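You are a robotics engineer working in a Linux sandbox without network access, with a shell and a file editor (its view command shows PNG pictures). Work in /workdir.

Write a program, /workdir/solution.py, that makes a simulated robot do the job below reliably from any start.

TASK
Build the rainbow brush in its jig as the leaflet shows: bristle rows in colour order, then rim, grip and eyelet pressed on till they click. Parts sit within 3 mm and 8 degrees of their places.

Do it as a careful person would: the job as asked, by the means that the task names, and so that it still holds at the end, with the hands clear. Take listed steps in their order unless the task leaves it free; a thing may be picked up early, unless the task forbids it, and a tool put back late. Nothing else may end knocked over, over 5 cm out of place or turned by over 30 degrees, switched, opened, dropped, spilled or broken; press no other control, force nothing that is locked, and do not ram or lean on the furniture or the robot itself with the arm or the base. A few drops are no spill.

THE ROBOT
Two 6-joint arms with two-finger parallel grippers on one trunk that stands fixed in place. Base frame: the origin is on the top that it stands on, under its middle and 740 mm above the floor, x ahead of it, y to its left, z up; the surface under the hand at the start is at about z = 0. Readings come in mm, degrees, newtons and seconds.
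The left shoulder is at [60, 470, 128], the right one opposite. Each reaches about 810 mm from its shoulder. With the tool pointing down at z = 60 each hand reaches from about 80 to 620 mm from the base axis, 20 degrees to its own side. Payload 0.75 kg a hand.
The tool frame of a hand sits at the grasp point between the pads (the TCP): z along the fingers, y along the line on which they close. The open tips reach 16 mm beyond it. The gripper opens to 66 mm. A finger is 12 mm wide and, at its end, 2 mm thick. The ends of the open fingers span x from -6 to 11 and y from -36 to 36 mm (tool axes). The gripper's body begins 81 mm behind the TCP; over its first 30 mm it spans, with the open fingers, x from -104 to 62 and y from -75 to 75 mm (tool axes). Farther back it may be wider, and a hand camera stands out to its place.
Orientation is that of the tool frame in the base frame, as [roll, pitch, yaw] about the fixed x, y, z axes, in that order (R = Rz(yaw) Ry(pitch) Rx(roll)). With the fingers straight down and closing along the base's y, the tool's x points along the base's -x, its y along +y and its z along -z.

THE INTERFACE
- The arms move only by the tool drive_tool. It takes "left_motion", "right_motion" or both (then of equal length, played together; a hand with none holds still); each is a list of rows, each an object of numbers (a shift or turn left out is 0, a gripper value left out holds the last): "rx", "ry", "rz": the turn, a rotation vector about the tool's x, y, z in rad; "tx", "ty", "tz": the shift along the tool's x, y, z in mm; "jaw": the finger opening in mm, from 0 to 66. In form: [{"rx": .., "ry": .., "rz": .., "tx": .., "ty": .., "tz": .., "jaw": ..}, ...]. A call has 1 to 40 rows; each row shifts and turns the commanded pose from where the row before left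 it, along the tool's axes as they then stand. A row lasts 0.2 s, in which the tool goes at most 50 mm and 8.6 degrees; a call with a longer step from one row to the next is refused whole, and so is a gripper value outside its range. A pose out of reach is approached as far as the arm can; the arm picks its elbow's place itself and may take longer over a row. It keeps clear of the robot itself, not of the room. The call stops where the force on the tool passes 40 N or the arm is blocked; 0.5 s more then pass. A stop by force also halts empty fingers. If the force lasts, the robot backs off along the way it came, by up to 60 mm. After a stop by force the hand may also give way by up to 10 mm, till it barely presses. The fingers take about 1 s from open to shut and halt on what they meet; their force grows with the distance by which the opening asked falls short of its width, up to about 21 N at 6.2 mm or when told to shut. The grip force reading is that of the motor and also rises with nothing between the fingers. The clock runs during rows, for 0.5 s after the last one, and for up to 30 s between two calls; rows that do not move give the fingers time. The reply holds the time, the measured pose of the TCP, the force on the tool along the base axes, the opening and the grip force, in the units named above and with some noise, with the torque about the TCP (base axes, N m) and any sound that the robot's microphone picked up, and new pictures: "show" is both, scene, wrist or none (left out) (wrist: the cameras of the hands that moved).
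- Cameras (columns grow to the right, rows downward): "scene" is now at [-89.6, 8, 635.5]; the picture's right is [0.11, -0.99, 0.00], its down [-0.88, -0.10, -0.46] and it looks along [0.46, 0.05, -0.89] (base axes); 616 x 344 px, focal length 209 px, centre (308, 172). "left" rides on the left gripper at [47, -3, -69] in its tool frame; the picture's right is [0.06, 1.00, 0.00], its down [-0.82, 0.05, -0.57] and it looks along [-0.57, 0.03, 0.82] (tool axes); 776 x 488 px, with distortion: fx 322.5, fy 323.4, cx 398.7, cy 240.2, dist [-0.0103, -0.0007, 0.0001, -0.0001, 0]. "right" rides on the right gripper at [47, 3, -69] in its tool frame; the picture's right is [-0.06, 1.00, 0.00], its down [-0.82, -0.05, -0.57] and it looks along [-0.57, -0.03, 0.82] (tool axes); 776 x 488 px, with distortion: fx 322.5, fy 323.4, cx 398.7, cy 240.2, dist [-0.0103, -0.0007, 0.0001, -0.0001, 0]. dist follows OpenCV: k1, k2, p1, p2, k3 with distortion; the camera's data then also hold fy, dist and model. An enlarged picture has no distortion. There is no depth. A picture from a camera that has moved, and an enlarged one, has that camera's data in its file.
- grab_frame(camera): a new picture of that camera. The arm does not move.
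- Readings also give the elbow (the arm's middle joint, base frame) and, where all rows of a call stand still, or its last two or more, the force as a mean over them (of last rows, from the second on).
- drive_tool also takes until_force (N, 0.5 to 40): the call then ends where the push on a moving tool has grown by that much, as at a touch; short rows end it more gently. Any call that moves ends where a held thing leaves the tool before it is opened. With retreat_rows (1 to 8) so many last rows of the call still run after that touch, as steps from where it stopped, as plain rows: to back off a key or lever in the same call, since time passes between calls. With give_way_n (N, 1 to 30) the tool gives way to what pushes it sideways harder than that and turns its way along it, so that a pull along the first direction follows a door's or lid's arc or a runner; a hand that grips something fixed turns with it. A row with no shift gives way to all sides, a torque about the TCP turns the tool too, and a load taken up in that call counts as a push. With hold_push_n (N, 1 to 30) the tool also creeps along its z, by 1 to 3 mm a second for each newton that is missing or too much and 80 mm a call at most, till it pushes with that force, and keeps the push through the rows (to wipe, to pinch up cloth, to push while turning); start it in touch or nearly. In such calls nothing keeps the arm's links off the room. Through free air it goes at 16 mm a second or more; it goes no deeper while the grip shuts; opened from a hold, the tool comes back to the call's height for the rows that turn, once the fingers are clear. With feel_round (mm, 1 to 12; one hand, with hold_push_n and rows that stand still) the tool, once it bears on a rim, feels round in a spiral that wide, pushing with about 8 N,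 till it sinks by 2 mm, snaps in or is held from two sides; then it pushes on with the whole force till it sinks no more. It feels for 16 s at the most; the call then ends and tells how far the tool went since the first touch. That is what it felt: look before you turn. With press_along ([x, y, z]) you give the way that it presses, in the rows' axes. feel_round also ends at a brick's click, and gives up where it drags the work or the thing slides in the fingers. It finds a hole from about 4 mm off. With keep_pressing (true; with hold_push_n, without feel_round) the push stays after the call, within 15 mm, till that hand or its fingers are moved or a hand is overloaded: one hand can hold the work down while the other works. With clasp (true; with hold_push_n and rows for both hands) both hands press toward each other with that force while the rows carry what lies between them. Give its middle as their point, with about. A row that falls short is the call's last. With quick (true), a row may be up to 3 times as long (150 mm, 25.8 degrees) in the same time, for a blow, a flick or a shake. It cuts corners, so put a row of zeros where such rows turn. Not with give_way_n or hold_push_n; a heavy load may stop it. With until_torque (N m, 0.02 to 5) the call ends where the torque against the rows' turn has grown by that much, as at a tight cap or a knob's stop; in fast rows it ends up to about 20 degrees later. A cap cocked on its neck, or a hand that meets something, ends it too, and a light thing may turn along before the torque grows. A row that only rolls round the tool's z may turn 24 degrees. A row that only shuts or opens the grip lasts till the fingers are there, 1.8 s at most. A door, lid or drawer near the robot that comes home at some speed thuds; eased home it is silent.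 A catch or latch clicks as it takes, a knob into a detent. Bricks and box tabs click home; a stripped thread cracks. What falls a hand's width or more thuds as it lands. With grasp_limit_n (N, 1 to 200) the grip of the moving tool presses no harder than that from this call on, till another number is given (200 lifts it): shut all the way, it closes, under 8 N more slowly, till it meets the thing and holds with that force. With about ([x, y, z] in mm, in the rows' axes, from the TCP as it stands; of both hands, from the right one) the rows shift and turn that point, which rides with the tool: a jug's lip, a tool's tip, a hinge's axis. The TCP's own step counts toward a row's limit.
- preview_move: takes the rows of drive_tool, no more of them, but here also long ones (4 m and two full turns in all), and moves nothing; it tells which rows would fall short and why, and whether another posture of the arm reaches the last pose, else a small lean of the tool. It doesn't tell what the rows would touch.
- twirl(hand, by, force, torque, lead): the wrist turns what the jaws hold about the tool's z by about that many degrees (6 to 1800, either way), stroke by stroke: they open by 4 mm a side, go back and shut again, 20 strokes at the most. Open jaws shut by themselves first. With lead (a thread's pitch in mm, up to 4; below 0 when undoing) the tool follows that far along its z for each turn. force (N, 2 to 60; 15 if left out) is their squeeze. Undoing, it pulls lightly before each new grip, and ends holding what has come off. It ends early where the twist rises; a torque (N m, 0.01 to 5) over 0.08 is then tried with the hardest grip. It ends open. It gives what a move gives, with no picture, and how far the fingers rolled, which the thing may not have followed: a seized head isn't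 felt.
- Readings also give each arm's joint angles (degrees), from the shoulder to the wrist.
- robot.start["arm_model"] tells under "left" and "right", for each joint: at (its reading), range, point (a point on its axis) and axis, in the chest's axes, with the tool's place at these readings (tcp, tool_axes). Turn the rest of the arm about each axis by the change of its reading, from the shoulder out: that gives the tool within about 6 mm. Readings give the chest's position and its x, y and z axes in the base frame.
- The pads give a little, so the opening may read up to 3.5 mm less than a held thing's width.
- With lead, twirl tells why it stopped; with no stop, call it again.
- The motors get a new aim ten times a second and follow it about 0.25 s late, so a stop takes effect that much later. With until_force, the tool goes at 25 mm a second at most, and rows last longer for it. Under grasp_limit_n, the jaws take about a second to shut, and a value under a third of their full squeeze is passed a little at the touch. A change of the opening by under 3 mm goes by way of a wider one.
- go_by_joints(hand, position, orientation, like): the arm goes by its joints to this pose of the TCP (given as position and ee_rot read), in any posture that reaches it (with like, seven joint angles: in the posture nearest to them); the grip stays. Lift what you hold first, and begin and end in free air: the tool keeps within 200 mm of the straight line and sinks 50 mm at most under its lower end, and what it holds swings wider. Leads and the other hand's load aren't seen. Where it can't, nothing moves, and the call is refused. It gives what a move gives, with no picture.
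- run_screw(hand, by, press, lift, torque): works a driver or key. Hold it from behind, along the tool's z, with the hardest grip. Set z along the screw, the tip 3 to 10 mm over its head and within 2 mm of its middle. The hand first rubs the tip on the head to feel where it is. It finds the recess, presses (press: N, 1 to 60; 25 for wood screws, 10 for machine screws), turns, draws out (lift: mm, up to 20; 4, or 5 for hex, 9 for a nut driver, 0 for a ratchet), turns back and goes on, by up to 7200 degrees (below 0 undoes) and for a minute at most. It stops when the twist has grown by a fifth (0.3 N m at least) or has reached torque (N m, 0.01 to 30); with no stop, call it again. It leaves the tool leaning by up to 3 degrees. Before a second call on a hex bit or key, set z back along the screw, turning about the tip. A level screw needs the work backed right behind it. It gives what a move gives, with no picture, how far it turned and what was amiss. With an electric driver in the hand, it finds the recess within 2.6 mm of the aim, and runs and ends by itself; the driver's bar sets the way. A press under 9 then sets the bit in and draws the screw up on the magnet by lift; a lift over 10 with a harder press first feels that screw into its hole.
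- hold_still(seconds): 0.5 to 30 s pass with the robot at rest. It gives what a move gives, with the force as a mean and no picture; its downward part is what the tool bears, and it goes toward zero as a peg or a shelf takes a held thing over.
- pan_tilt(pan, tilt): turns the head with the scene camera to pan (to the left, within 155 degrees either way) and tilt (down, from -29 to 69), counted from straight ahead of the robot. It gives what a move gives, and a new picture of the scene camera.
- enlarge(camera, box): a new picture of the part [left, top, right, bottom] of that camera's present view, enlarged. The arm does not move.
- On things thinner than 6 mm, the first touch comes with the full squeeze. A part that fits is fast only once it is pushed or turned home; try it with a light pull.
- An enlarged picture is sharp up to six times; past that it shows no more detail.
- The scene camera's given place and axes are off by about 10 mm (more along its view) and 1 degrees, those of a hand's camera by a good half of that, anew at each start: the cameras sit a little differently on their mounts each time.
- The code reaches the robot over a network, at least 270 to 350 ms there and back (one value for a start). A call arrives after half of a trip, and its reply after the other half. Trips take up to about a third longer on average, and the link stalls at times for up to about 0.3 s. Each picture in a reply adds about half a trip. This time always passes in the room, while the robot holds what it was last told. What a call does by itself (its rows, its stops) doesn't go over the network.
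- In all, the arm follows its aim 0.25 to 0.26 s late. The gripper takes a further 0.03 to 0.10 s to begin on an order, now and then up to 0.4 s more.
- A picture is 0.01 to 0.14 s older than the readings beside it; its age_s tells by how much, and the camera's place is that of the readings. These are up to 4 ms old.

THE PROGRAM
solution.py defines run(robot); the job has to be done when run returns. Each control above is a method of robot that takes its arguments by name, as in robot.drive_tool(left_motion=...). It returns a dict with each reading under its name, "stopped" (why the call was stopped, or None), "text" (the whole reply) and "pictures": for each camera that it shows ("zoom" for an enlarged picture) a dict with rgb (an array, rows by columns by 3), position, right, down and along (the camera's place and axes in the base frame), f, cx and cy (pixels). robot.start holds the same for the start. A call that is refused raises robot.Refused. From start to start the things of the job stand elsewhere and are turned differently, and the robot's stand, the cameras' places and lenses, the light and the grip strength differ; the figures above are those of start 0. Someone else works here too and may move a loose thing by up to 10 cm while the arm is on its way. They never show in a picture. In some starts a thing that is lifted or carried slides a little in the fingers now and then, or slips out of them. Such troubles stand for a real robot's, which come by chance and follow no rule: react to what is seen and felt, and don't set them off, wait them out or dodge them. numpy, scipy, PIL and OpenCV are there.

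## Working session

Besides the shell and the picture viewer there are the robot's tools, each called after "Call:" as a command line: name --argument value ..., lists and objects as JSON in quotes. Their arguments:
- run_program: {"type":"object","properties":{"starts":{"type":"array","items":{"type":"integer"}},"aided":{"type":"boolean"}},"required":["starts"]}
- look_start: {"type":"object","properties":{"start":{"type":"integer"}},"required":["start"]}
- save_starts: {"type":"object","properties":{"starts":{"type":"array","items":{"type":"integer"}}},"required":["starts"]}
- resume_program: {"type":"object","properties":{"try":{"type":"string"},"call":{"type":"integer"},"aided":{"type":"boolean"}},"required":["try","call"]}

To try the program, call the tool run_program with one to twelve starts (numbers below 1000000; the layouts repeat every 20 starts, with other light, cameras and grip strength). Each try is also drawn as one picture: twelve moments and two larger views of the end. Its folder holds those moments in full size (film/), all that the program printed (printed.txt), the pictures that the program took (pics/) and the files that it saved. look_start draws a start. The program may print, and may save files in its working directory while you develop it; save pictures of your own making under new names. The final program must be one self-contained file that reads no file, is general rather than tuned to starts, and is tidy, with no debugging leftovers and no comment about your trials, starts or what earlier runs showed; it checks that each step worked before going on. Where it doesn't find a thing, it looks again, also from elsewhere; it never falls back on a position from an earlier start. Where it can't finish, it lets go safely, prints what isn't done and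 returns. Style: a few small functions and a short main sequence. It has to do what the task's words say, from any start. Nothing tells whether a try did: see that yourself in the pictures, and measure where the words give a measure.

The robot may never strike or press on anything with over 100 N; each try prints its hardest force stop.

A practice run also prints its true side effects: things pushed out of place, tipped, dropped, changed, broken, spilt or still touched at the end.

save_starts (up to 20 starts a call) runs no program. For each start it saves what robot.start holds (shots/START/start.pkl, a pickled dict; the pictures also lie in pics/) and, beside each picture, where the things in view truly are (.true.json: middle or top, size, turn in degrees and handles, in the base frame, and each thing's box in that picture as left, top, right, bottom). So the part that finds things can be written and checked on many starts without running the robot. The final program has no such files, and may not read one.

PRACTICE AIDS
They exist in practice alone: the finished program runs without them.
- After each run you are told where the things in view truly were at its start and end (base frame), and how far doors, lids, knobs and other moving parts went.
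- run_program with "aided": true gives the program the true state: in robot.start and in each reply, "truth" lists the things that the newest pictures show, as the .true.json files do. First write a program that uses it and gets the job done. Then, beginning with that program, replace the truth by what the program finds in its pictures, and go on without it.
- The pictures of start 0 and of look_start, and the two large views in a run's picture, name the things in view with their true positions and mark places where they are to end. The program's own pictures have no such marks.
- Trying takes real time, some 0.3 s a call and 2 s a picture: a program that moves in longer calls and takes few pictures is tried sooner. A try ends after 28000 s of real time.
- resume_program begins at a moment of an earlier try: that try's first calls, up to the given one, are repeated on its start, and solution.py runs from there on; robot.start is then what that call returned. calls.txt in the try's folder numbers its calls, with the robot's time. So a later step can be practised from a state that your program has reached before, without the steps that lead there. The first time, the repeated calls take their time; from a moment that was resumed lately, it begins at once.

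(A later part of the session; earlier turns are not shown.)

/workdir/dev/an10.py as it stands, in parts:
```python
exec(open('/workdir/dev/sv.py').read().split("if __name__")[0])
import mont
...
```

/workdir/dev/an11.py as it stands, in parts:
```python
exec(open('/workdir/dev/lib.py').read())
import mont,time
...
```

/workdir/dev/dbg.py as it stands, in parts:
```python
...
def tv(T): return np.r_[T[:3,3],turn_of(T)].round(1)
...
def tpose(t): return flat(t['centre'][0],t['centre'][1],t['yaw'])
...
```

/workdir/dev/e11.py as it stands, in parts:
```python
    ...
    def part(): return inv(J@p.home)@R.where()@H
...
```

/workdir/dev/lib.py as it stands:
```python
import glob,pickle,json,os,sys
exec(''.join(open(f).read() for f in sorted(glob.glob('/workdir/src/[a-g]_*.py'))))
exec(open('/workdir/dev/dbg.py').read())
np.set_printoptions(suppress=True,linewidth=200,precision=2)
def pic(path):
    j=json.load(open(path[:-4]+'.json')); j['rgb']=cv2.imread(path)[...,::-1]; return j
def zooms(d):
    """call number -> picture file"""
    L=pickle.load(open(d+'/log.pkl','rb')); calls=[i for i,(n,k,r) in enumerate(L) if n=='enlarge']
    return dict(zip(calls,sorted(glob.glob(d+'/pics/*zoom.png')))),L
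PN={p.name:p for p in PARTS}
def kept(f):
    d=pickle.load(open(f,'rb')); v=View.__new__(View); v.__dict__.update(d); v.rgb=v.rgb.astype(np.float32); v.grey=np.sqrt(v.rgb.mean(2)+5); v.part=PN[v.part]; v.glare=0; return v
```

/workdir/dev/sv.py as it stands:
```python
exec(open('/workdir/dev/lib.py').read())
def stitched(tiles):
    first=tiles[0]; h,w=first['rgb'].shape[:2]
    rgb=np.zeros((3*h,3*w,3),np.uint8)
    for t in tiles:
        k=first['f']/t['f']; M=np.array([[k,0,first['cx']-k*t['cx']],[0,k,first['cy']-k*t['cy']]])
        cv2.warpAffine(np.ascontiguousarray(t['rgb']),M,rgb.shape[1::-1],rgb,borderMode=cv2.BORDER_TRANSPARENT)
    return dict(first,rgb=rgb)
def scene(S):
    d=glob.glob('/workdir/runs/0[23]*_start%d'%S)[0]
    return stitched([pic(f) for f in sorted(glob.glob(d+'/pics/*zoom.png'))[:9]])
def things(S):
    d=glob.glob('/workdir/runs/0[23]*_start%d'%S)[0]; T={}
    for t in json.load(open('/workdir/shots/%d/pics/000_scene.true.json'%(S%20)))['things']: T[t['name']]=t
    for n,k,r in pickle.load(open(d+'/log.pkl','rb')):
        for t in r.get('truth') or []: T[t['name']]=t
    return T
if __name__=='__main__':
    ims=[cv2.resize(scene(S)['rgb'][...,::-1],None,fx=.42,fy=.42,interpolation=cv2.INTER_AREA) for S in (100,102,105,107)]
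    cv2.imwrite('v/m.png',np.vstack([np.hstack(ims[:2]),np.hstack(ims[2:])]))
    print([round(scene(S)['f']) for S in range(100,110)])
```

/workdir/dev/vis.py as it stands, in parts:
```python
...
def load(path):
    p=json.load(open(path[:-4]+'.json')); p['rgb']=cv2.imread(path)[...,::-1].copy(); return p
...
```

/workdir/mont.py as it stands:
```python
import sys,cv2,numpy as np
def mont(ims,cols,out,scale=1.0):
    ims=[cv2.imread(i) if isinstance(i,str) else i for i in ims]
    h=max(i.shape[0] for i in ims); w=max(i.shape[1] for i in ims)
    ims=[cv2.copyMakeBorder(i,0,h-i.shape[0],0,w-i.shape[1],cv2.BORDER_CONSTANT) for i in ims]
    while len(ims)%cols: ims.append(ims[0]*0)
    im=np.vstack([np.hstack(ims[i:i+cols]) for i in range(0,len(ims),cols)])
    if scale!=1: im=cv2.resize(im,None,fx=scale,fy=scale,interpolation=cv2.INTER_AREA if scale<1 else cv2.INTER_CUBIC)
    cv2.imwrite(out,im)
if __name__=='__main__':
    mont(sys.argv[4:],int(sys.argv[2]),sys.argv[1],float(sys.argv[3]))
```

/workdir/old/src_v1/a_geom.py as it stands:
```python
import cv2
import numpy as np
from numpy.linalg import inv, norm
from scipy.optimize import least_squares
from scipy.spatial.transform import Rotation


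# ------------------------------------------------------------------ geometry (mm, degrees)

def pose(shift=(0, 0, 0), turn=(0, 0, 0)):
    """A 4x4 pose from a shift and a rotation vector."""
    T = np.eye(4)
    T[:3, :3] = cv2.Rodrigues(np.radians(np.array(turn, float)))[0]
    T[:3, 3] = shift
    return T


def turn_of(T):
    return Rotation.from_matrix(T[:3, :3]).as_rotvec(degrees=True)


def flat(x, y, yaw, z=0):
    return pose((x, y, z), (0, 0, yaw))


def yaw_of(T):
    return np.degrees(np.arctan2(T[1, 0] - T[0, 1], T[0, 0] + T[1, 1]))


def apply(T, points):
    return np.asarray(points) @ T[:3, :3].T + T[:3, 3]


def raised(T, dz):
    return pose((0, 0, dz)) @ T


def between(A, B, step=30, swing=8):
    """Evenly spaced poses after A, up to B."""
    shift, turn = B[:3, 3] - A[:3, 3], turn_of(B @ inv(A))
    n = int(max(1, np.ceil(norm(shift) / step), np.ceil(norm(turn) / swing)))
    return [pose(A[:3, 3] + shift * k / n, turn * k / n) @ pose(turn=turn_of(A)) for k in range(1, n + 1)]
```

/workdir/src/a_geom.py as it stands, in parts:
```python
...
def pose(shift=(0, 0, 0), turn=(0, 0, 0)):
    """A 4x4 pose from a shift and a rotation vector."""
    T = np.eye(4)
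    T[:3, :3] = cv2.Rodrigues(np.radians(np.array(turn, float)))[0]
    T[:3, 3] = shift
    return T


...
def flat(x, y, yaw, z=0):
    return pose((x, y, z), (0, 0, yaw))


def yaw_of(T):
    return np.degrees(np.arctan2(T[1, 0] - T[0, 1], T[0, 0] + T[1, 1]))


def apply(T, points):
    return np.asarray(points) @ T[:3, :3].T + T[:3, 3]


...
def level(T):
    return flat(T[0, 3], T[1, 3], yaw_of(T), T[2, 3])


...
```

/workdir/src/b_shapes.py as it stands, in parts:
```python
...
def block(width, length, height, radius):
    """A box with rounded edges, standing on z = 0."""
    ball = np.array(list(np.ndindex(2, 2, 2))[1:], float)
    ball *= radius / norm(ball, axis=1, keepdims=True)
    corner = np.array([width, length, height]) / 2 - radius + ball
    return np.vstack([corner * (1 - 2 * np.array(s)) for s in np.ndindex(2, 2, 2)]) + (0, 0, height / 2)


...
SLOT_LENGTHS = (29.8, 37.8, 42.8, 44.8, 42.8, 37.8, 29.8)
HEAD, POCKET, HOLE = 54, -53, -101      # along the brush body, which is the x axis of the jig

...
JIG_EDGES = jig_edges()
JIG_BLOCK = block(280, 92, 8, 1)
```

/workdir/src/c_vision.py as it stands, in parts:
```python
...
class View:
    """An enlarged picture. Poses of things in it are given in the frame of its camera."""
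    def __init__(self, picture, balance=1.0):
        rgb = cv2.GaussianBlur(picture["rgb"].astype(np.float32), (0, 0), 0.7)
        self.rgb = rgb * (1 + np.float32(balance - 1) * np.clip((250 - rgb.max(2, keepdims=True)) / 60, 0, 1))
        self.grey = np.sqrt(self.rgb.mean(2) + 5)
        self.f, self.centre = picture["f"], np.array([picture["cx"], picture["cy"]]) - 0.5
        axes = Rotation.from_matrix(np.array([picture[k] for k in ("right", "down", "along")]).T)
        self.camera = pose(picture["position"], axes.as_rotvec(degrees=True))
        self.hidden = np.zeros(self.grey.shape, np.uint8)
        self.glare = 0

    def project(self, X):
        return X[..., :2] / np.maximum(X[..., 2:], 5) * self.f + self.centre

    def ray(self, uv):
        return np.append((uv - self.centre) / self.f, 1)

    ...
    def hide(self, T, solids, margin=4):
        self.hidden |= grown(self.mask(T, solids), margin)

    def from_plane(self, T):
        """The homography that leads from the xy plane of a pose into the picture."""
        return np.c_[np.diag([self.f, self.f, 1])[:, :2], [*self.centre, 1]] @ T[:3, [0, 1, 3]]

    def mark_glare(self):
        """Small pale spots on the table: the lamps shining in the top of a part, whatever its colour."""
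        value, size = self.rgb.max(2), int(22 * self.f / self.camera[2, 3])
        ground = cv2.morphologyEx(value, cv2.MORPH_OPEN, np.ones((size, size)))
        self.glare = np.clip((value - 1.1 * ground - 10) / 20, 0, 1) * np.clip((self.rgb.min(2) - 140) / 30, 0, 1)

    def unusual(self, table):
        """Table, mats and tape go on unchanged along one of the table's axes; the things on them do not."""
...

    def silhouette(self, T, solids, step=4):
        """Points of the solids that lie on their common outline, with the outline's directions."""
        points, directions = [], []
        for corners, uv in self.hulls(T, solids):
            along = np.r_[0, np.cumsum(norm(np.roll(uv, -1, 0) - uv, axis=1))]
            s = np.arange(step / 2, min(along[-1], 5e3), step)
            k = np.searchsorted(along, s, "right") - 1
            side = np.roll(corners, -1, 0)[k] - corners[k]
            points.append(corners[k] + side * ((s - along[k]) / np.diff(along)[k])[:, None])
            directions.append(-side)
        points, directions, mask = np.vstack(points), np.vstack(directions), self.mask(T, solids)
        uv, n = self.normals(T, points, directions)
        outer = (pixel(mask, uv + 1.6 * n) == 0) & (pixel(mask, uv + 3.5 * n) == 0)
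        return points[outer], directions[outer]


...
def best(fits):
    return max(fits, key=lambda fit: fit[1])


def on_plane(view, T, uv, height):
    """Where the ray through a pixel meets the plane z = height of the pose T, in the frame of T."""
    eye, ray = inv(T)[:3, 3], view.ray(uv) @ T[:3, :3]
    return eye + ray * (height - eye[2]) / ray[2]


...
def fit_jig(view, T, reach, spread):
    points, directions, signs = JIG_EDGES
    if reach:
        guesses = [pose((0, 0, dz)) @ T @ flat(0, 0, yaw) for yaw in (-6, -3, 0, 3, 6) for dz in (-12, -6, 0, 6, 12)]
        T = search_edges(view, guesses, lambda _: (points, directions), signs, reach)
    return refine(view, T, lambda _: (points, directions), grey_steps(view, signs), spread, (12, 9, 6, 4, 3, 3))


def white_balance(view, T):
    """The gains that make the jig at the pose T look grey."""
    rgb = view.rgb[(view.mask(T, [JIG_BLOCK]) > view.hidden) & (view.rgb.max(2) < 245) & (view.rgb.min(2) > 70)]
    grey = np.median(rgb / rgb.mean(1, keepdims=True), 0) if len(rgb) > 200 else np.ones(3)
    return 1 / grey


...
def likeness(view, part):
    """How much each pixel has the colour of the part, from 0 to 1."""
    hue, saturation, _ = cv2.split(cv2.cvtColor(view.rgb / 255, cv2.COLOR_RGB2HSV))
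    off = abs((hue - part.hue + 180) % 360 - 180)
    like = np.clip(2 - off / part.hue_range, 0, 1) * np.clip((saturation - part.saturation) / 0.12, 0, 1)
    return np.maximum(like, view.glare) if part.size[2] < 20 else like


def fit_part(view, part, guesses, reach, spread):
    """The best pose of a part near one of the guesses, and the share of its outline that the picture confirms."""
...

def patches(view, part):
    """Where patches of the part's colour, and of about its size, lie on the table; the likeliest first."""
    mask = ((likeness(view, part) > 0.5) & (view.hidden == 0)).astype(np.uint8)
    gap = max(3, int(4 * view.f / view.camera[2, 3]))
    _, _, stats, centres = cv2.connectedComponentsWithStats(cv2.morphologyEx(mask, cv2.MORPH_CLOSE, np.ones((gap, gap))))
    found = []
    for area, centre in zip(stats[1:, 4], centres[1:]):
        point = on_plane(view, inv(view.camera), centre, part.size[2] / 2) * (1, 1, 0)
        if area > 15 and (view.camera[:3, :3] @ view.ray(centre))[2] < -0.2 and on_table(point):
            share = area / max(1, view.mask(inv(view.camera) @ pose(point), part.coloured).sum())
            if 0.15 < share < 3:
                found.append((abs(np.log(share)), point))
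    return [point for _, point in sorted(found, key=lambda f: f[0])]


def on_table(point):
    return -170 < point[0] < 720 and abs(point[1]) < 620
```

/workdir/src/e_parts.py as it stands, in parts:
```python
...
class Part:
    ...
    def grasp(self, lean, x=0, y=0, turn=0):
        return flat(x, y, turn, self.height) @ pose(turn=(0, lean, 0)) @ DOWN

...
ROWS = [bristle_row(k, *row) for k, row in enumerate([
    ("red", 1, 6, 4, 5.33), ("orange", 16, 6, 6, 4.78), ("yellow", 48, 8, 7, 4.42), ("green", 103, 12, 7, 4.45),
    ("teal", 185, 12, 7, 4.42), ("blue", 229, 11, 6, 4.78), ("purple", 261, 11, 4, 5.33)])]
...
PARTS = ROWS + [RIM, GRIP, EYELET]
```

```bash
cd /workdir && python3 - <<'E'
s=open('src/c_vision.py').read()
old=s[s.index("def patches("):]
s=s.replace(old,'''def patches(view, part, unusual):
    """Where patches of the part's colour, and of about its size, lie on the table; the likeliest first."""
    mask = ((likeness(view, part) > 0.5) & (view.hidden == 0) & (unusual | (part.size[0] > 50))).astype(np.uint8)
    gap = np.ones((max(3, int(4 * view.f / view.camera[2, 3])),) * 2)
    mask = cv2.morphologyEx(cv2.morphologyEx(mask, cv2.MORPH_CLOSE, gap), cv2.MORPH_OPEN, gap)
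    _, labels, stats, centres = cv2.connectedComponentsWithStats(mask)
    glare = np.bincount(labels.ravel(), (view.glare * mask).ravel())
    found = []
    for k in range(1, len(stats)):
        point = on_plane(view, inv(view.camera), centres[k], np.vstack(part.coloured)[:, 2].mean()) * (1, 1, 0)
        if (view.camera[:3, :3] @ view.ray(centres[k]))[2] < -0.2 and on_table(point):
            share = stats[k, 4] / max(1, view.mask(inv(view.camera) @ pose(point), part.coloured).sum())
            if 0.15 < share < 4:
                found.append((abs(np.log(share)) + glare[k] / stats[k, 4], point))
    return [point for _, point in sorted(found, key=lambda f: f[0])]


def on_table(point):
    return -150 < point[0] < 700 and abs(point[1]) < 580 and norm(point) > 55


def find_pale(view, plan, yaws):
    """Where on the table a pale figure on a dark ground lies. plan(x, y) tells where it is pale (1) and dark (-1)."""
    grid = np.array([[4, 0, -100], [0, 4, -700], [0, 0, 1]])
    top = cv2.warpPerspective(np.sqrt(view.rgb.min(2)), inv(view.from_plane(inv(view.camera)) @ grid), (300, 350))
    x, y, found = *np.meshgrid(*[np.arange(-240, 241, 4)] * 2), []
    for yaw in yaws:
        c, s = np.cos(np.radians(yaw)), np.sin(np.radians(yaw))
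        figure = plan(c * x + s * y, c * y - s * x)
        kernel = (figure > 0) / (figure > 0).sum() - (figure < 0) / (figure < 0).sum()
        _, score, _, peak = cv2.minMaxLoc(cv2.filter2D(top, -1, kernel))
        found.append((flat(*(grid @ (*peak, 1))[:2], yaw), score))
    return best(found)[0]
''')
open('src/c_vision.py','w').write(s)
s=open('src/b_shapes.py').read()
s=s.replace('''JIG_BLOCK = block(280, 92, 8, 1)
''','''JIG_BLOCK = block(280, 92, 8, 1)
BRUSH_BLOCK = block(240, 62, 44, 1)
LEAFLET_BLOCK = np.array([(x, y, z) for x in (-210, 210) for y, z in ((-96, 0), (96, 0), (0, 265))], float)


def jig_plan(x, y):
    return 2 * ((abs(x) < 140) & (abs(y) < 46)) - ((abs(x) < 160) & (abs(y) < 70))


def leaflet_plan(x, y):
    """The foot of its front."""
    return 2 * ((abs(x) < 210) & (abs(y + 76) < 20)) - ((abs(x) < 240) & (abs(y + 90) < 34))
''')
open('src/b_shapes.py','w').write(s)
E
cat > dev/an12.py <<'E'
exec(open('/workdir/dev/sv.py').read().split("if __name__")[0])
import time
for S in (*range(100,110),111,113):
    t0=time.time()
    d=glob.glob('/workdir/runs/0[23]*_start%d'%S)[0]; Th=things(S)
    for t in json.load(open('/workdir/shots/%d/pics/000_scene.true.json'%(S%20)))['things']: Th[t['name']]=t
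    frame=View(pic(sorted(glob.glob(d+'/pics/*scene.png'))[-1])); sc=scene(S); v=View(sc)
    rough=find_pale(frame,jig_plan,range(-180,0,5))
    T,sh=best(fit_jig(v,inv(v.camera)@rough@flat(0,0,t),24,(20,20,20,1,1,3)) for t in (0,180))
    at=on_plane(v,inv(v.camera),v.project(T[:3,3]),0); jig=flat(*at[:2],yaw_of(v.camera@T))
    v=View(sc,white_balance(v,T)); v.camera=frame.camera=jig@inv(T)
    leaf=find_pale(frame,leaflet_plan,range(-130,-50,2))
    J=tpose(Th['brush body']); M=J@inv(jig)
    print(S,'%.2f'%sh,'jig',tv(inv(J)@jig)[[0,1,5]],'leaf',tv(inv(tpose(Th['leaflet']))@M@leaf)[[0,1,5]],end=' | ')
    v.mark_glare(); un=v.unusual(jig); v.hide(inv(v.camera)@jig,[JIG_BLOCK,BRUSH_BLOCK]); v.hide(inv(v.camera)@leaf,[LEAFLET_BLOCK],8)
    for p in PARTS:
        ps=patches(v,p,un); e=[norm(apply(M,q)-tpose(Th[p.name])[:3,3]) for q in ps]
        k=int(np.argmin(e)) if e else -1
        print('%s %d/%d %.0f'%(p.name.split()[0 if p in ROWS else 1][:3],k,len(e),e[k] if e else -1),end=', ')
    print('%.0fs'%(time.time()-t0))
E
python3 dev/an12.py
```

```text
100 0.90 jig [11.4  5.7  0.4] leaf [5.1 2.5 1.6] | red 0/1 8, ora 0/2 7, yel 0/3 10, gre 0/1 8, tea 0/1 6, blu 0/1 10, pur 0/1 11, rim 0/3 5, gri 0/5 4, eye 0/12 6, 3s
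101 0.80 jig [8.1 2.7 0.6] leaf [ 4.  -0.4  0.4] | red 0/1 5, ora 0/1 9, yel 1/3 15, gre 0/1 13, tea 0/1 13, blu 0/1 12, pur 0/1 12, rim 0/3 3, gri 0/4 2, eye 0/15 6, 3s
102 0.12 jig [  80.3  546.3 -172.9] leaf [204.8 -27.8 173.9] | red 0/1 931, ora 0/1 460, yel 0/14 475, gre 0/1 445, tea 0/1 992, blu 0/1 337, pur 0/1 1197, rim 1/4 557, gri 1/5 562, eye 15/24 529, 3s
103 0.28 jig [-121.8  558.3  179.7] leaf [-132.5  -38.4  179.3] | red 0/1 1156, ora 0/1 452, yel 1/4 681, gre 0/1 1084, tea 0/1 392, blu 0/1 833, pur 0/1 521, rim 3/4 717, gri 2/6 489, eye 19/20 634, 3s
104 0.87 jig [ -5.2 -23.9  -0.3] leaf [ 2.5  2.6 -0.7] | red 0/1 11, ora 0/1 9, yel 0/3 6, gre 0/1 9, tea 0/1 12, blu 0/1 8, pur 0/1 13, rim 0/3 4, gri 0/3 3, eye 0/11 6, 3s
105 0.86 jig [-7.4 -9.6  0.8] leaf [ 0.1 -1.8 -0.8] | red 0/1 6, ora 0/1 10, yel 0/3 8, gre 0/1 8, tea 0/1 5, blu 0/1 14, pur 0/1 4, rim 0/3 5, gri 0/3 2, eye 0/13 1, 3s
106 0.89 jig [20.   2.4  0.2] leaf [ 2.  -1.1 -0.2] | red 0/1 8, ora 0/1 5, yel 0/3 5, gre 0/1 10, tea 0/1 4, blu 0/1 9, pur 0/1 9, rim 0/4 1, gri 0/5 1, eye 1/13 4, 3s
107 0.85 jig [-1.4 13.1 -0.5] leaf [-9.4  1.4 -0.5] | red 0/1 8, ora 0/1 9, yel 0/4 2, gre 0/1 8, tea 0/1 7, blu 0/1 4, pur 0/1 3, rim 0/4 3, gri 0/5 3, eye 3/10 2, 3s
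108 0.86 jig [10.1 31.8  0.4] leaf [ 3.7 -0.5  0.6] | red 0/1 2, ora 0/1 11, yel 0/3 16, gre 0/1 7, tea 0/1 10, blu 0/1 3, pur 0/1 6, rim 0/3 4, gri 0/3 1, eye 0/5 2, 3s
109 0.90 jig [-3.1  1.7  1. ] leaf [0.9 2.6 1. ] | red 0/1 6, ora 0/1 11, yel 0/3 17, gre 0/1 13, tea 0/1 11, blu 0/1 5, pur 0/1 9, rim 0/3 4, gri 0/3 5, eye 1/11 8, 3s
111 0.91 jig [-10.4 -21.    1. ] leaf [ 2.1 -1.7  0. ] | red 0/1 6, ora 0/2 3, yel 2/6 10, gre 0/1 7, tea 0/1 8, blu 0/1 8, pur 0/1 8, rim 0/4 4, gri 0/4 2, eye 0/12 4, 3s
113 0.90 jig [ 1.3 14.3  0. ] leaf [ 4.9  3.6 -0. ] | red 0/1 7, ora 0/1 5, yel 0/5 9, gre 0/1 7, tea 0/1 6, blu 0/3 4, pur 0/1 12, rim 0/4 6, gri 0/4 15, eye 9/13 82, 3s
```

```bash
cd /workdir && python3 - <<'E'
s=open('src/c_vision.py').read()
s=s.replace('''        _, score, _, peak = cv2.minMaxLoc(cv2.filter2D(top, -1, kernel))
        found.append((flat(*(grid @ (*peak, 1))[:2], yaw), score))''','''        _, score, _, (u, v) = cv2.minMaxLoc(cv2.filter2D(top, -1, kernel)[100:250, 45:230])
        found.append((flat(*(grid @ (u + 45, v + 100, 1))[:2], yaw), score))''')
open('src/c_vision.py','w').write(s)
s=open('dev/an12.py').read()
s=s.replace("    print('%.0fs'","""    if S in(107,113):
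        im=v.rgb[...,::-1].astype(np.uint8).copy(); im[(likeness(v,p)>.5)&un&(v.hidden==0)]=(255,0,255)
        for k,q in enumerate(ps):
            u,w=v.project(apply(inv(v.camera),q)).astype(int); cv2.putText(im,str(k),(u+10,w),0,.8,(0,255,255),2)
        cv2.imwrite('v/%d.png'%S,im[330:830,450:1500])
    print('%.0fs'""").replace("(*range(100,110),111,113)","eval(sys.argv[1])")
open('dev/an12.py','w').write(s)
E
python3 dev/an12.py 102,103,107,113; python3 mont.py v/m.png 1 1 v/107.png v/113.png
```

```text
102 0.86 jig [ 3.1 -1.7  0.3] leaf [1.5 2.  0.7] | red 0/1 7, ora 0/1 11, yel 0/6 13, gre 0/1 5, tea 0/1 4, blu 0/1 10, pur 1/2 3, rim 0/3 7, gri 0/3 3, eye 0/11 5, 3s
103 0.87 jig [ 1.9 25.  -0.1] leaf [-1.8  1.9 -0.9] | red 0/1 3, ora 0/1 7, yel 0/4 2, gre 0/1 4, tea 0/1 7, blu 0/1 4, pur 0/1 9, rim 0/3 3, gri 0/5 1, eye 1/10 2, 3s
107 0.85 jig [-1.4 13.1 -0.5] leaf [-9.4  1.4 -0.5] | red 0/1 8, ora 0/1 9, yel 0/4 2, gre 0/1 8, tea 0/1 7, blu 0/1 4, pur 0/1 3, rim 0/4 3, gri 0/5 3, eye 3/10 2, 3s
113 0.90 jig [ 1.3 14.3  0. ] leaf [ 4.9  3.6 -0. ] | red 0/1 7, ora 0/1 5, yel 0/5 9, gre 0/1 7, tea 0/1 6, blu 0/3 4, pur 0/1 12, rim 0/4 6, gri 0/4 15, eye 9/13 82, 3s
```

View /workdir/v/m.png

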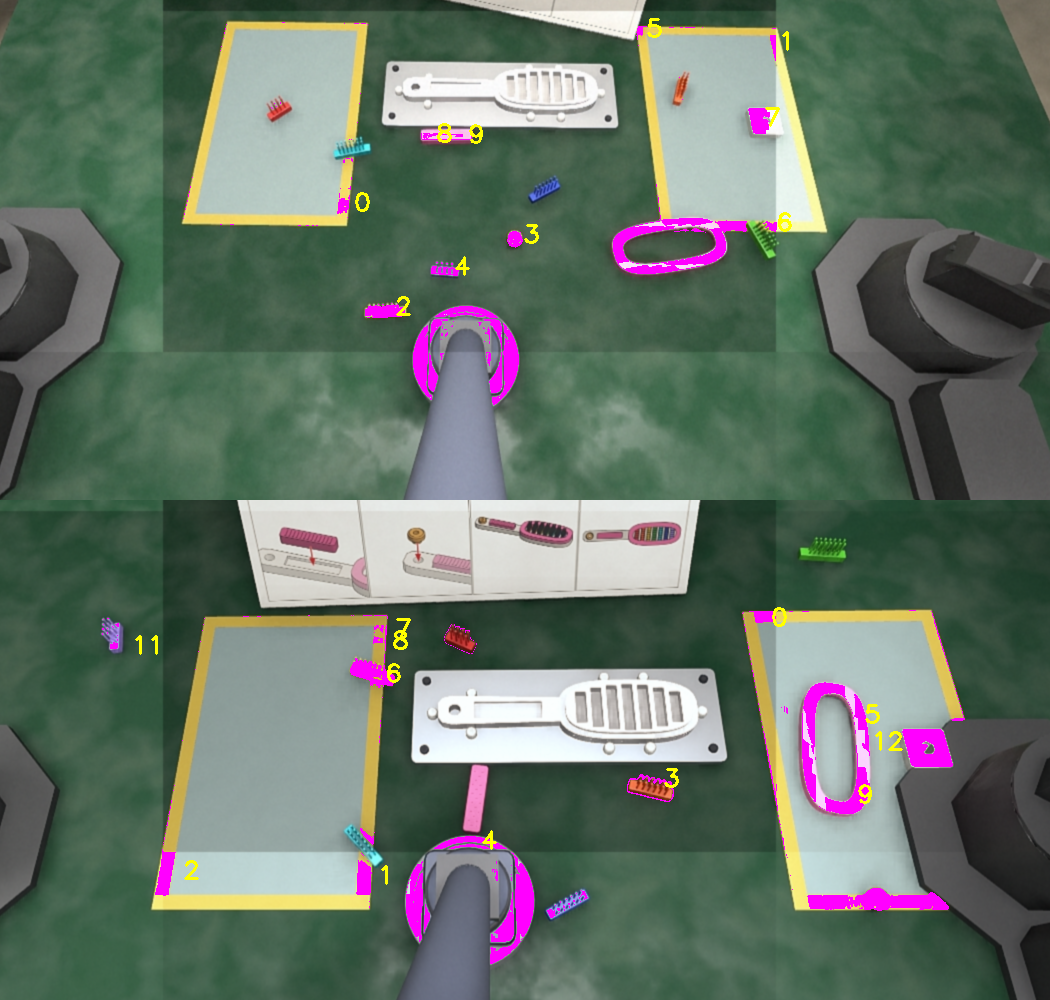

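```bash
cd /workdir && python3 - <<'E'
s=open('src/c_vision.py').read()
old=s[s.index("    def from_plane("):s.index("    def silhouette(")]
s=s.replace(old,'''    def disc(self, diameter):
        """A disc as large as one of this diameter on the table."""
        size = int(diameter * self.f / self.camera[2, 3] / 2) * 2 + 1
        return cv2.getStructuringElement(cv2.MORPH_ELLIPSE if size < 20 else cv2.MORPH_RECT, (size, size))

    def mark_glare(self):
        """Small pale spots on the table: the lamps shining in the top of a part, whatever its colour."""
        value = self.rgb.max(2)
        ground = cv2.morphologyEx(value, cv2.MORPH_OPEN, self.disc(22))
        self.glare = np.clip((value - 1.1 * ground - 10) / 20, 0, 1) * np.clip((self.rgb.min(2) - 140) / 30, 0, 1)

    def around(self, point, radius):
        """The piece of the picture around a point."""
        X, piece = apply(inv(self.camera), point), copy.copy(self)
        low, high = (np.maximum(self.project(X) + side * radius * self.f / X[2], 0).astype(int) for side in (-1, 1))
        piece.centre = self.centre - low
        piece.rgb, piece.grey, piece.hidden, piece.glare = (
            image[low[1]:high[1], low[0]:high[0]] for image in (self.rgb, self.grey, self.hidden, self.glare))
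        return piece

''').replace("self.glare = 0\n","self.glare = np.zeros_like(self.grey)\n")
old=s[s.index("def patches("):s.index("def on_table(")]
s=s.replace(old,'''def patches(view, part):
    """Where patches of the part's colour, and of about its size, lie on the table; the likeliest first."""
    mask = ((likeness(view, part) > 0.5) & (view.hidden == 0)).astype(np.uint8)
    if 30 < part.hue < 60:      # the tape on the table is yellow too, but has no dark spots
        value = view.rgb.max(2)
        spots = value < 0.82 * cv2.morphologyEx(value, cv2.MORPH_CLOSE, view.disc(9))
        mask &= cv2.dilate(spots.astype(np.uint8), view.disc(11))
    mask = cv2.morphologyEx(cv2.morphologyEx(mask, cv2.MORPH_CLOSE, view.disc(5)), cv2.MORPH_OPEN, view.disc(3))
    _, _, stats, centres = cv2.connectedComponentsWithStats(mask)
    found = []
    for area, centre in zip(stats[1:, 4], centres[1:]):
        point = on_plane(view, inv(view.camera), centre, 11) * (1, 1, 0)
        if area > 12 and (view.camera[:3, :3] @ view.ray(centre))[2] < -0.2 and on_table(point):
            share = area / max(1, view.mask(inv(view.camera) @ pose(point), part.coloured).sum())
            if 0.15 < share < 4:
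                found.append((abs(np.log(share)), point))
    return [point for _, point in sorted(found, key=lambda f: f[0])]


def fit_standing(view, part, point, reach):
    """The pose of a part that stands within some millimetres of a point on the table, and the share confirmed."""
    view = view.around(point, part.size.max() / 2 + reach + 25)
    guesses = [inv(view.camera) @ flat(*point[:2], yaw) for yaw in range(0, part.turns[1], 10)]
    T, share = fit_part(view, part, guesses, int(reach * view.f / guesses[0][2, 3]), (9, 9, 3, 0.5, 0.5, 9))
    return level(view.camera @ T), share


''')
s=s.replace("inv(view.from_plane(inv(view.camera)) @ grid)","inv(lens @ inv(view.camera)[:3, [0, 1, 3]] @ grid)").replace('''    grid = np.array([[4, 0, -100]''','''    lens = np.array([[view.f, 0, view.centre[0]], [0, view.f, view.centre[1]], [0, 0, 1]])
    grid = np.array([[4, 0, -100]''')
open('src/c_vision.py','w').write(s)
s=open('src/a_geom.py').read()
open('src/a_geom.py','w').write("import copy\n\n"+s)
s=open('dev/lib.py').read()
open('dev/lib.py','w').write(s.replace("v.glare=0","v.glare=0*v.grey"))
s=open('dev/an12.py').read()
s=s.replace("un=v.unusual(jig); ","").replace("&un&","&")
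s=s.replace("ps=patches(v,p,un); e=","fs=[fit_standing(v,p,q,14) for q in patches(v,p)[:10]]; fs.sort(key=lambda f:-f[1]); ps=[f[0][:3,3] for f in fs]; e=")
s=s.replace("print('%s %d/%d %.0f'%(p.name.split()[0 if p in ROWS else 1][:3],k,len(e),e[k] if e else -1),end=', ')","print('%s %d/%d %.0f %.2f%s'%(p.name.split()[0 if p in ROWS else 1][:3],k,len(e),e[k],fs[k][1],'>%.2f'%max(f[1] for f in fs if f is not fs[k]) if len(fs)>1 else ''),end=', ')")
s=s.replace("print(S,'%.2f'%sh,'jig',tv(inv(J)@jig)[[0,1,5]],'leaf',tv(inv(tpose(Th['leaflet']))@M@leaf)[[0,1,5]],end=' | ')","print(S,end=' ')")
open('dev/an12.py','w').write(s)
E
python3 dev/an12.py "*range(100,110),111,113," 2>&1 | tail -20 || true;  python3 dev/an12.py "[*range(100,110),111,113]"
```

```text
Traceback (most recent call last):
  File "/workdir/dev/an12.py", line 3, in <module>
    for S in eval(sys.argv[1]):
             ~~~~^^^^^^^^^^^^^
  File "<string>", line 1
    *range(100,110),111,113,
    ^
SyntaxError: invalid syntax
100 red 0/1 2 0.43, ora 0/2 2 0.64>0.24, yel 0/4 2 0.78>0.38, gre 0/1 1 0.57, tea 0/1 4 0.52, blu 0/1 2 0.62, pur 0/1 2 0.64, rim 0/3 1 0.95>0.16, gri 0/5 2 0.62>0.57, eye 0/10 1 0.87>0.66, 5s
101 red 0/1 4 0.44, ora 0/1 1 0.79, yel 0/3 1 0.98>0.30, gre 0/1 2 0.60, tea 0/1 3 0.62, blu 0/1 1 0.72, pur 0/1 1 0.55, rim 0/3 2 0.80>0.17, gri 0/5 4 0.70>0.43, eye 0/10 1 0.83>0.59, 5s
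102 red 0/1 3 0.63, ora 0/1 1 0.73, yel 0/4 1 0.77>0.50, gre 0/1 4 0.52, tea 0/1 2 0.85, blu 0/1 1 0.75, pur 0/1 1 0.87, rim 0/3 1 0.86>0.24, gri 0/3 0 0.85>0.35, eye 0/10 0 0.90>0.84, 5s
103 red 0/1 1 0.91, ora 0/1 1 0.60, yel 0/5 3 0.80>0.50, gre 0/1 2 0.80, tea 0/1 2 0.70, blu 0/1 3 0.53, pur 0/1 0 0.79, rim 0/3 1 0.71>0.18, gri 0/5 1 0.98>0.41, eye 0/8 1 0.90>0.68, 5s
104 red 0/1 1 0.42, ora 0/1 1 0.98, yel 0/4 1 0.76>0.40, gre 0/1 2 0.57, tea 0/1 1 0.70, blu 0/1 0 0.77, pur 0/1 2 0.65, rim 0/3 1 0.90>0.22, gri 0/3 0 0.77>0.41, eye 0/10 1 0.88>0.66, 5s
105 red 0/1 2 0.40, ora 0/2 1 0.55>0.39, yel 1/5 2 0.60>0.63, gre 0/1 0 0.52, tea 0/1 1 0.65, blu 0/1 1 0.73, pur 0/1 3 0.45, rim 0/3 1 0.88>0.15, gri 0/4 3 0.55>0.38, eye 0/10 1 0.87>0.69, 5s
106 red 0/1 1 0.60, ora 0/1 3 0.44, yel 0/4 1 0.49>0.30, gre 0/1 1 0.95, tea 0/1 3 0.60, blu 0/1 3 0.82, pur 0/1 1 0.48, rim 0/3 1 0.80>0.22, gri 0/3 0 0.70>0.38, eye 0/10 1 0.94>0.84, 5s
107 red 0/1 1 0.62, ora 0/1 1 0.68, yel 0/2 1 0.93>0.37, gre 0/1 3 0.61, tea 0/1 2 0.68, blu 0/1 2 0.43, pur 0/1 2 0.47, rim 0/4 1 0.82>0.31, gri 1/5 4 0.40>0.43, eye 1/10 2 0.80>0.88, 5s
108 red 0/1 5 0.68, ora 0/1 2 0.38, yel 1/3 3 0.45>0.52, gre 0/1 2 0.93, tea 0/1 3 0.65, blu 0/1 0 0.32, pur 0/1 1 0.55, rim 0/3 2 0.94>0.18, gri 0/3 3 0.55>0.39, eye 0/9 1 0.74>0.65, 4s
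109 red 0/1 3 0.68, ora 0/1 1 0.57, yel 0/2 1 0.75>0.39, gre 0/1 1 0.71, tea 0/1 4 0.38, blu 0/1 3 0.52, pur 0/1 1 0.55, rim 0/3 1 0.89>0.39, gri 0/3 1 0.55>0.47, eye 0/10 1 0.90>0.40, 4s
111 red 0/1 0 0.42, ora 0/2 1 0.93>0.26, yel 1/6 0 0.53>0.58, gre 0/1 3 0.40, tea 0/1 1 0.60, blu 0/1 2 0.58, pur 0/1 3 0.41, rim 0/4 2 0.89>0.28, gri 0/4 1 0.68>0.45, eye 0/10 0 0.95>0.71, 5s
113 red 0/1 1 0.62, ora 0/2 2 0.58>0.26, yel 0/8 0 0.70>0.70, gre 0/1 3 0.80, tea 0/1 1 0.85, blu 0/1 1 0.93, pur 0/1 2 0.65, rim 0/4 1 0.81>0.19, gri 0/4 7 0.84>0.47, eye 0/10 1 0.98>0.82, 6s
```

```bash
cd /workdir && cat > dev/an13.py <<'E'
exec(open('/workdir/dev/lib.py').read())
def alltruth(S):
    T={}
    for f in sorted(glob.glob('/workdir/shots/%d/pics/*.true.json'%S)):
        for t in json.load(open(f))['things']: T[t['name']]=t
    for d in glob.glob('/workdir/runs/0[23]*_start%d'%(S+100)):
        for n,k,r in pickle.load(open(d+'/log.pkl','rb')):
            for t in r.get('truth') or []: T.setdefault(t['name'],t)
    return T
def dist(P,t,size=None):
    sz=np.array(size or t['size']); q=apply(inv(tpose(t)),P); q[:,2]-=sz[2]/2
    return norm(np.maximum(abs(q)-sz/2,0),axis=1).min()
if __name__=='__main__':
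  for S in range(20):
    T=alltruth(S); out=[]
    for i,p in enumerate(PARTS):
        if p.name not in T: out.append(p.name[:6]+'?'); continue
        o=min(66,p.size[1]+14); G=tpose(T[p.name])@p.grasp(0)
        F=np.vstack([np.array([(x,s*(o/2+y),-d) for x in np.linspace(-5-.34*d,5+.34*d,4) for y in(0,1.55+.36*d)]) for d in range(0,40,3) for s in(1,-1)]); F=apply(G,F)
        gaps={q.name:dist(F,T[q.name]) for q in PARTS[i+1:] if q.name in T}
        gaps['jig']=dist(F,T['brush body'],(280,92,8))
        if 'eyelet stand' in T: gaps['stand']=dist(F,T['eyelet stand'])
        n=min(gaps,key=gaps.get)
        if gaps[n]<9: out.append('%s-%s %.0f'%(p.name[:8],n[:8],gaps[n]))
    print(S,T['brush body']['centre'][:2],out)
E
python3 dev/an13.py
```

```text
0 [370.0, -86.0] []
1 [370.0, -86.0] []
2 [320.0, 14.0] ['green br-jig 7', 'brush ri-jig 9']
3 [320.0, -36.0] []
4 [370.0, -86.0] ['green br-jig 9']
5 [370.0, -86.0] ['orange b-blue bri 9', 'purple b-jig 7']
6 [370.0, -86.0] []
7 [320.0, -36.0] ['handle g-jig 0']
8 [420.0, -36.0] ['orange b-jig 7', 'purple b-jig 9']
9 [370.0, -86.0] ['teal bri-jig 7']
10 [320.0, -36.0] []
11 [170.0, -86.0] ['red bris-jig 9']
12 [220.0, -86.0] ['green br-jig 7', 'purple b-jig 7']
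13 [170.0, -86.0] []Traceback (most recent call last):
  File "/workdir/dev/an13.py", line 21, in <module>
    gaps['jig']=dist(F,T['brush body'],(280,92,8))
                       ~^^^^^^^^^^^^^^
KeyError: 'brush body'
```

```bash
cd /workdir && sed -i "s/  for S in range(20):/  for S in range(14,20):/; s/        gaps\['jig'\]=dist/        if 'brush body' in T: gaps['jig']=dist/; s/print(S,T\['brush body'\]\['centre'\]\[:2\],out)/print(S,T.get('brush body',{}).get('centre'),out)/; s/n=min(gaps,key=gaps.get)/gaps['-']=99; n=min(gaps,key=gaps.get)/" dev/an13.py && python3 dev/an13.py; python3 - <<'E'
exec(open('dev/an13.py').read().split("if __name__")[0])
T=alltruth(7); print(T['handle grip'],T['brush body'])
E
```

```text
14 None ['hangin?']
15 [370.0, -86.0, 16.0] []
16 [370.0, -86.0, 16.0] ['red bris-jig 7', 'hangin?']
17 [170.0, -86.0, 16.0] []
18 [420.0, -36.0, 16.0] ['handle g-jig 1']
19 [370.0, -86.0, 16.0] ['hangin?']
{'name': 'handle grip', 'centre': [261.0, 27.0, 6.0], 'size': [60.0, 15.0, 11.0], 'yaw': 92.0, 'tilt': 0, 'foot_top_z': [0.0, 11.0], 'box': [238, 179, 263, 192]} {'name': 'brush body', 'centre': [320.0, -36.0, 16.0], 'size': [232.0, 58.0, 16.0], 'yaw': -90.0, 'tilt': 0, 'foot_top_z': [8.0, 24.0], 'box': [224, 141, 310, 175]}
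```

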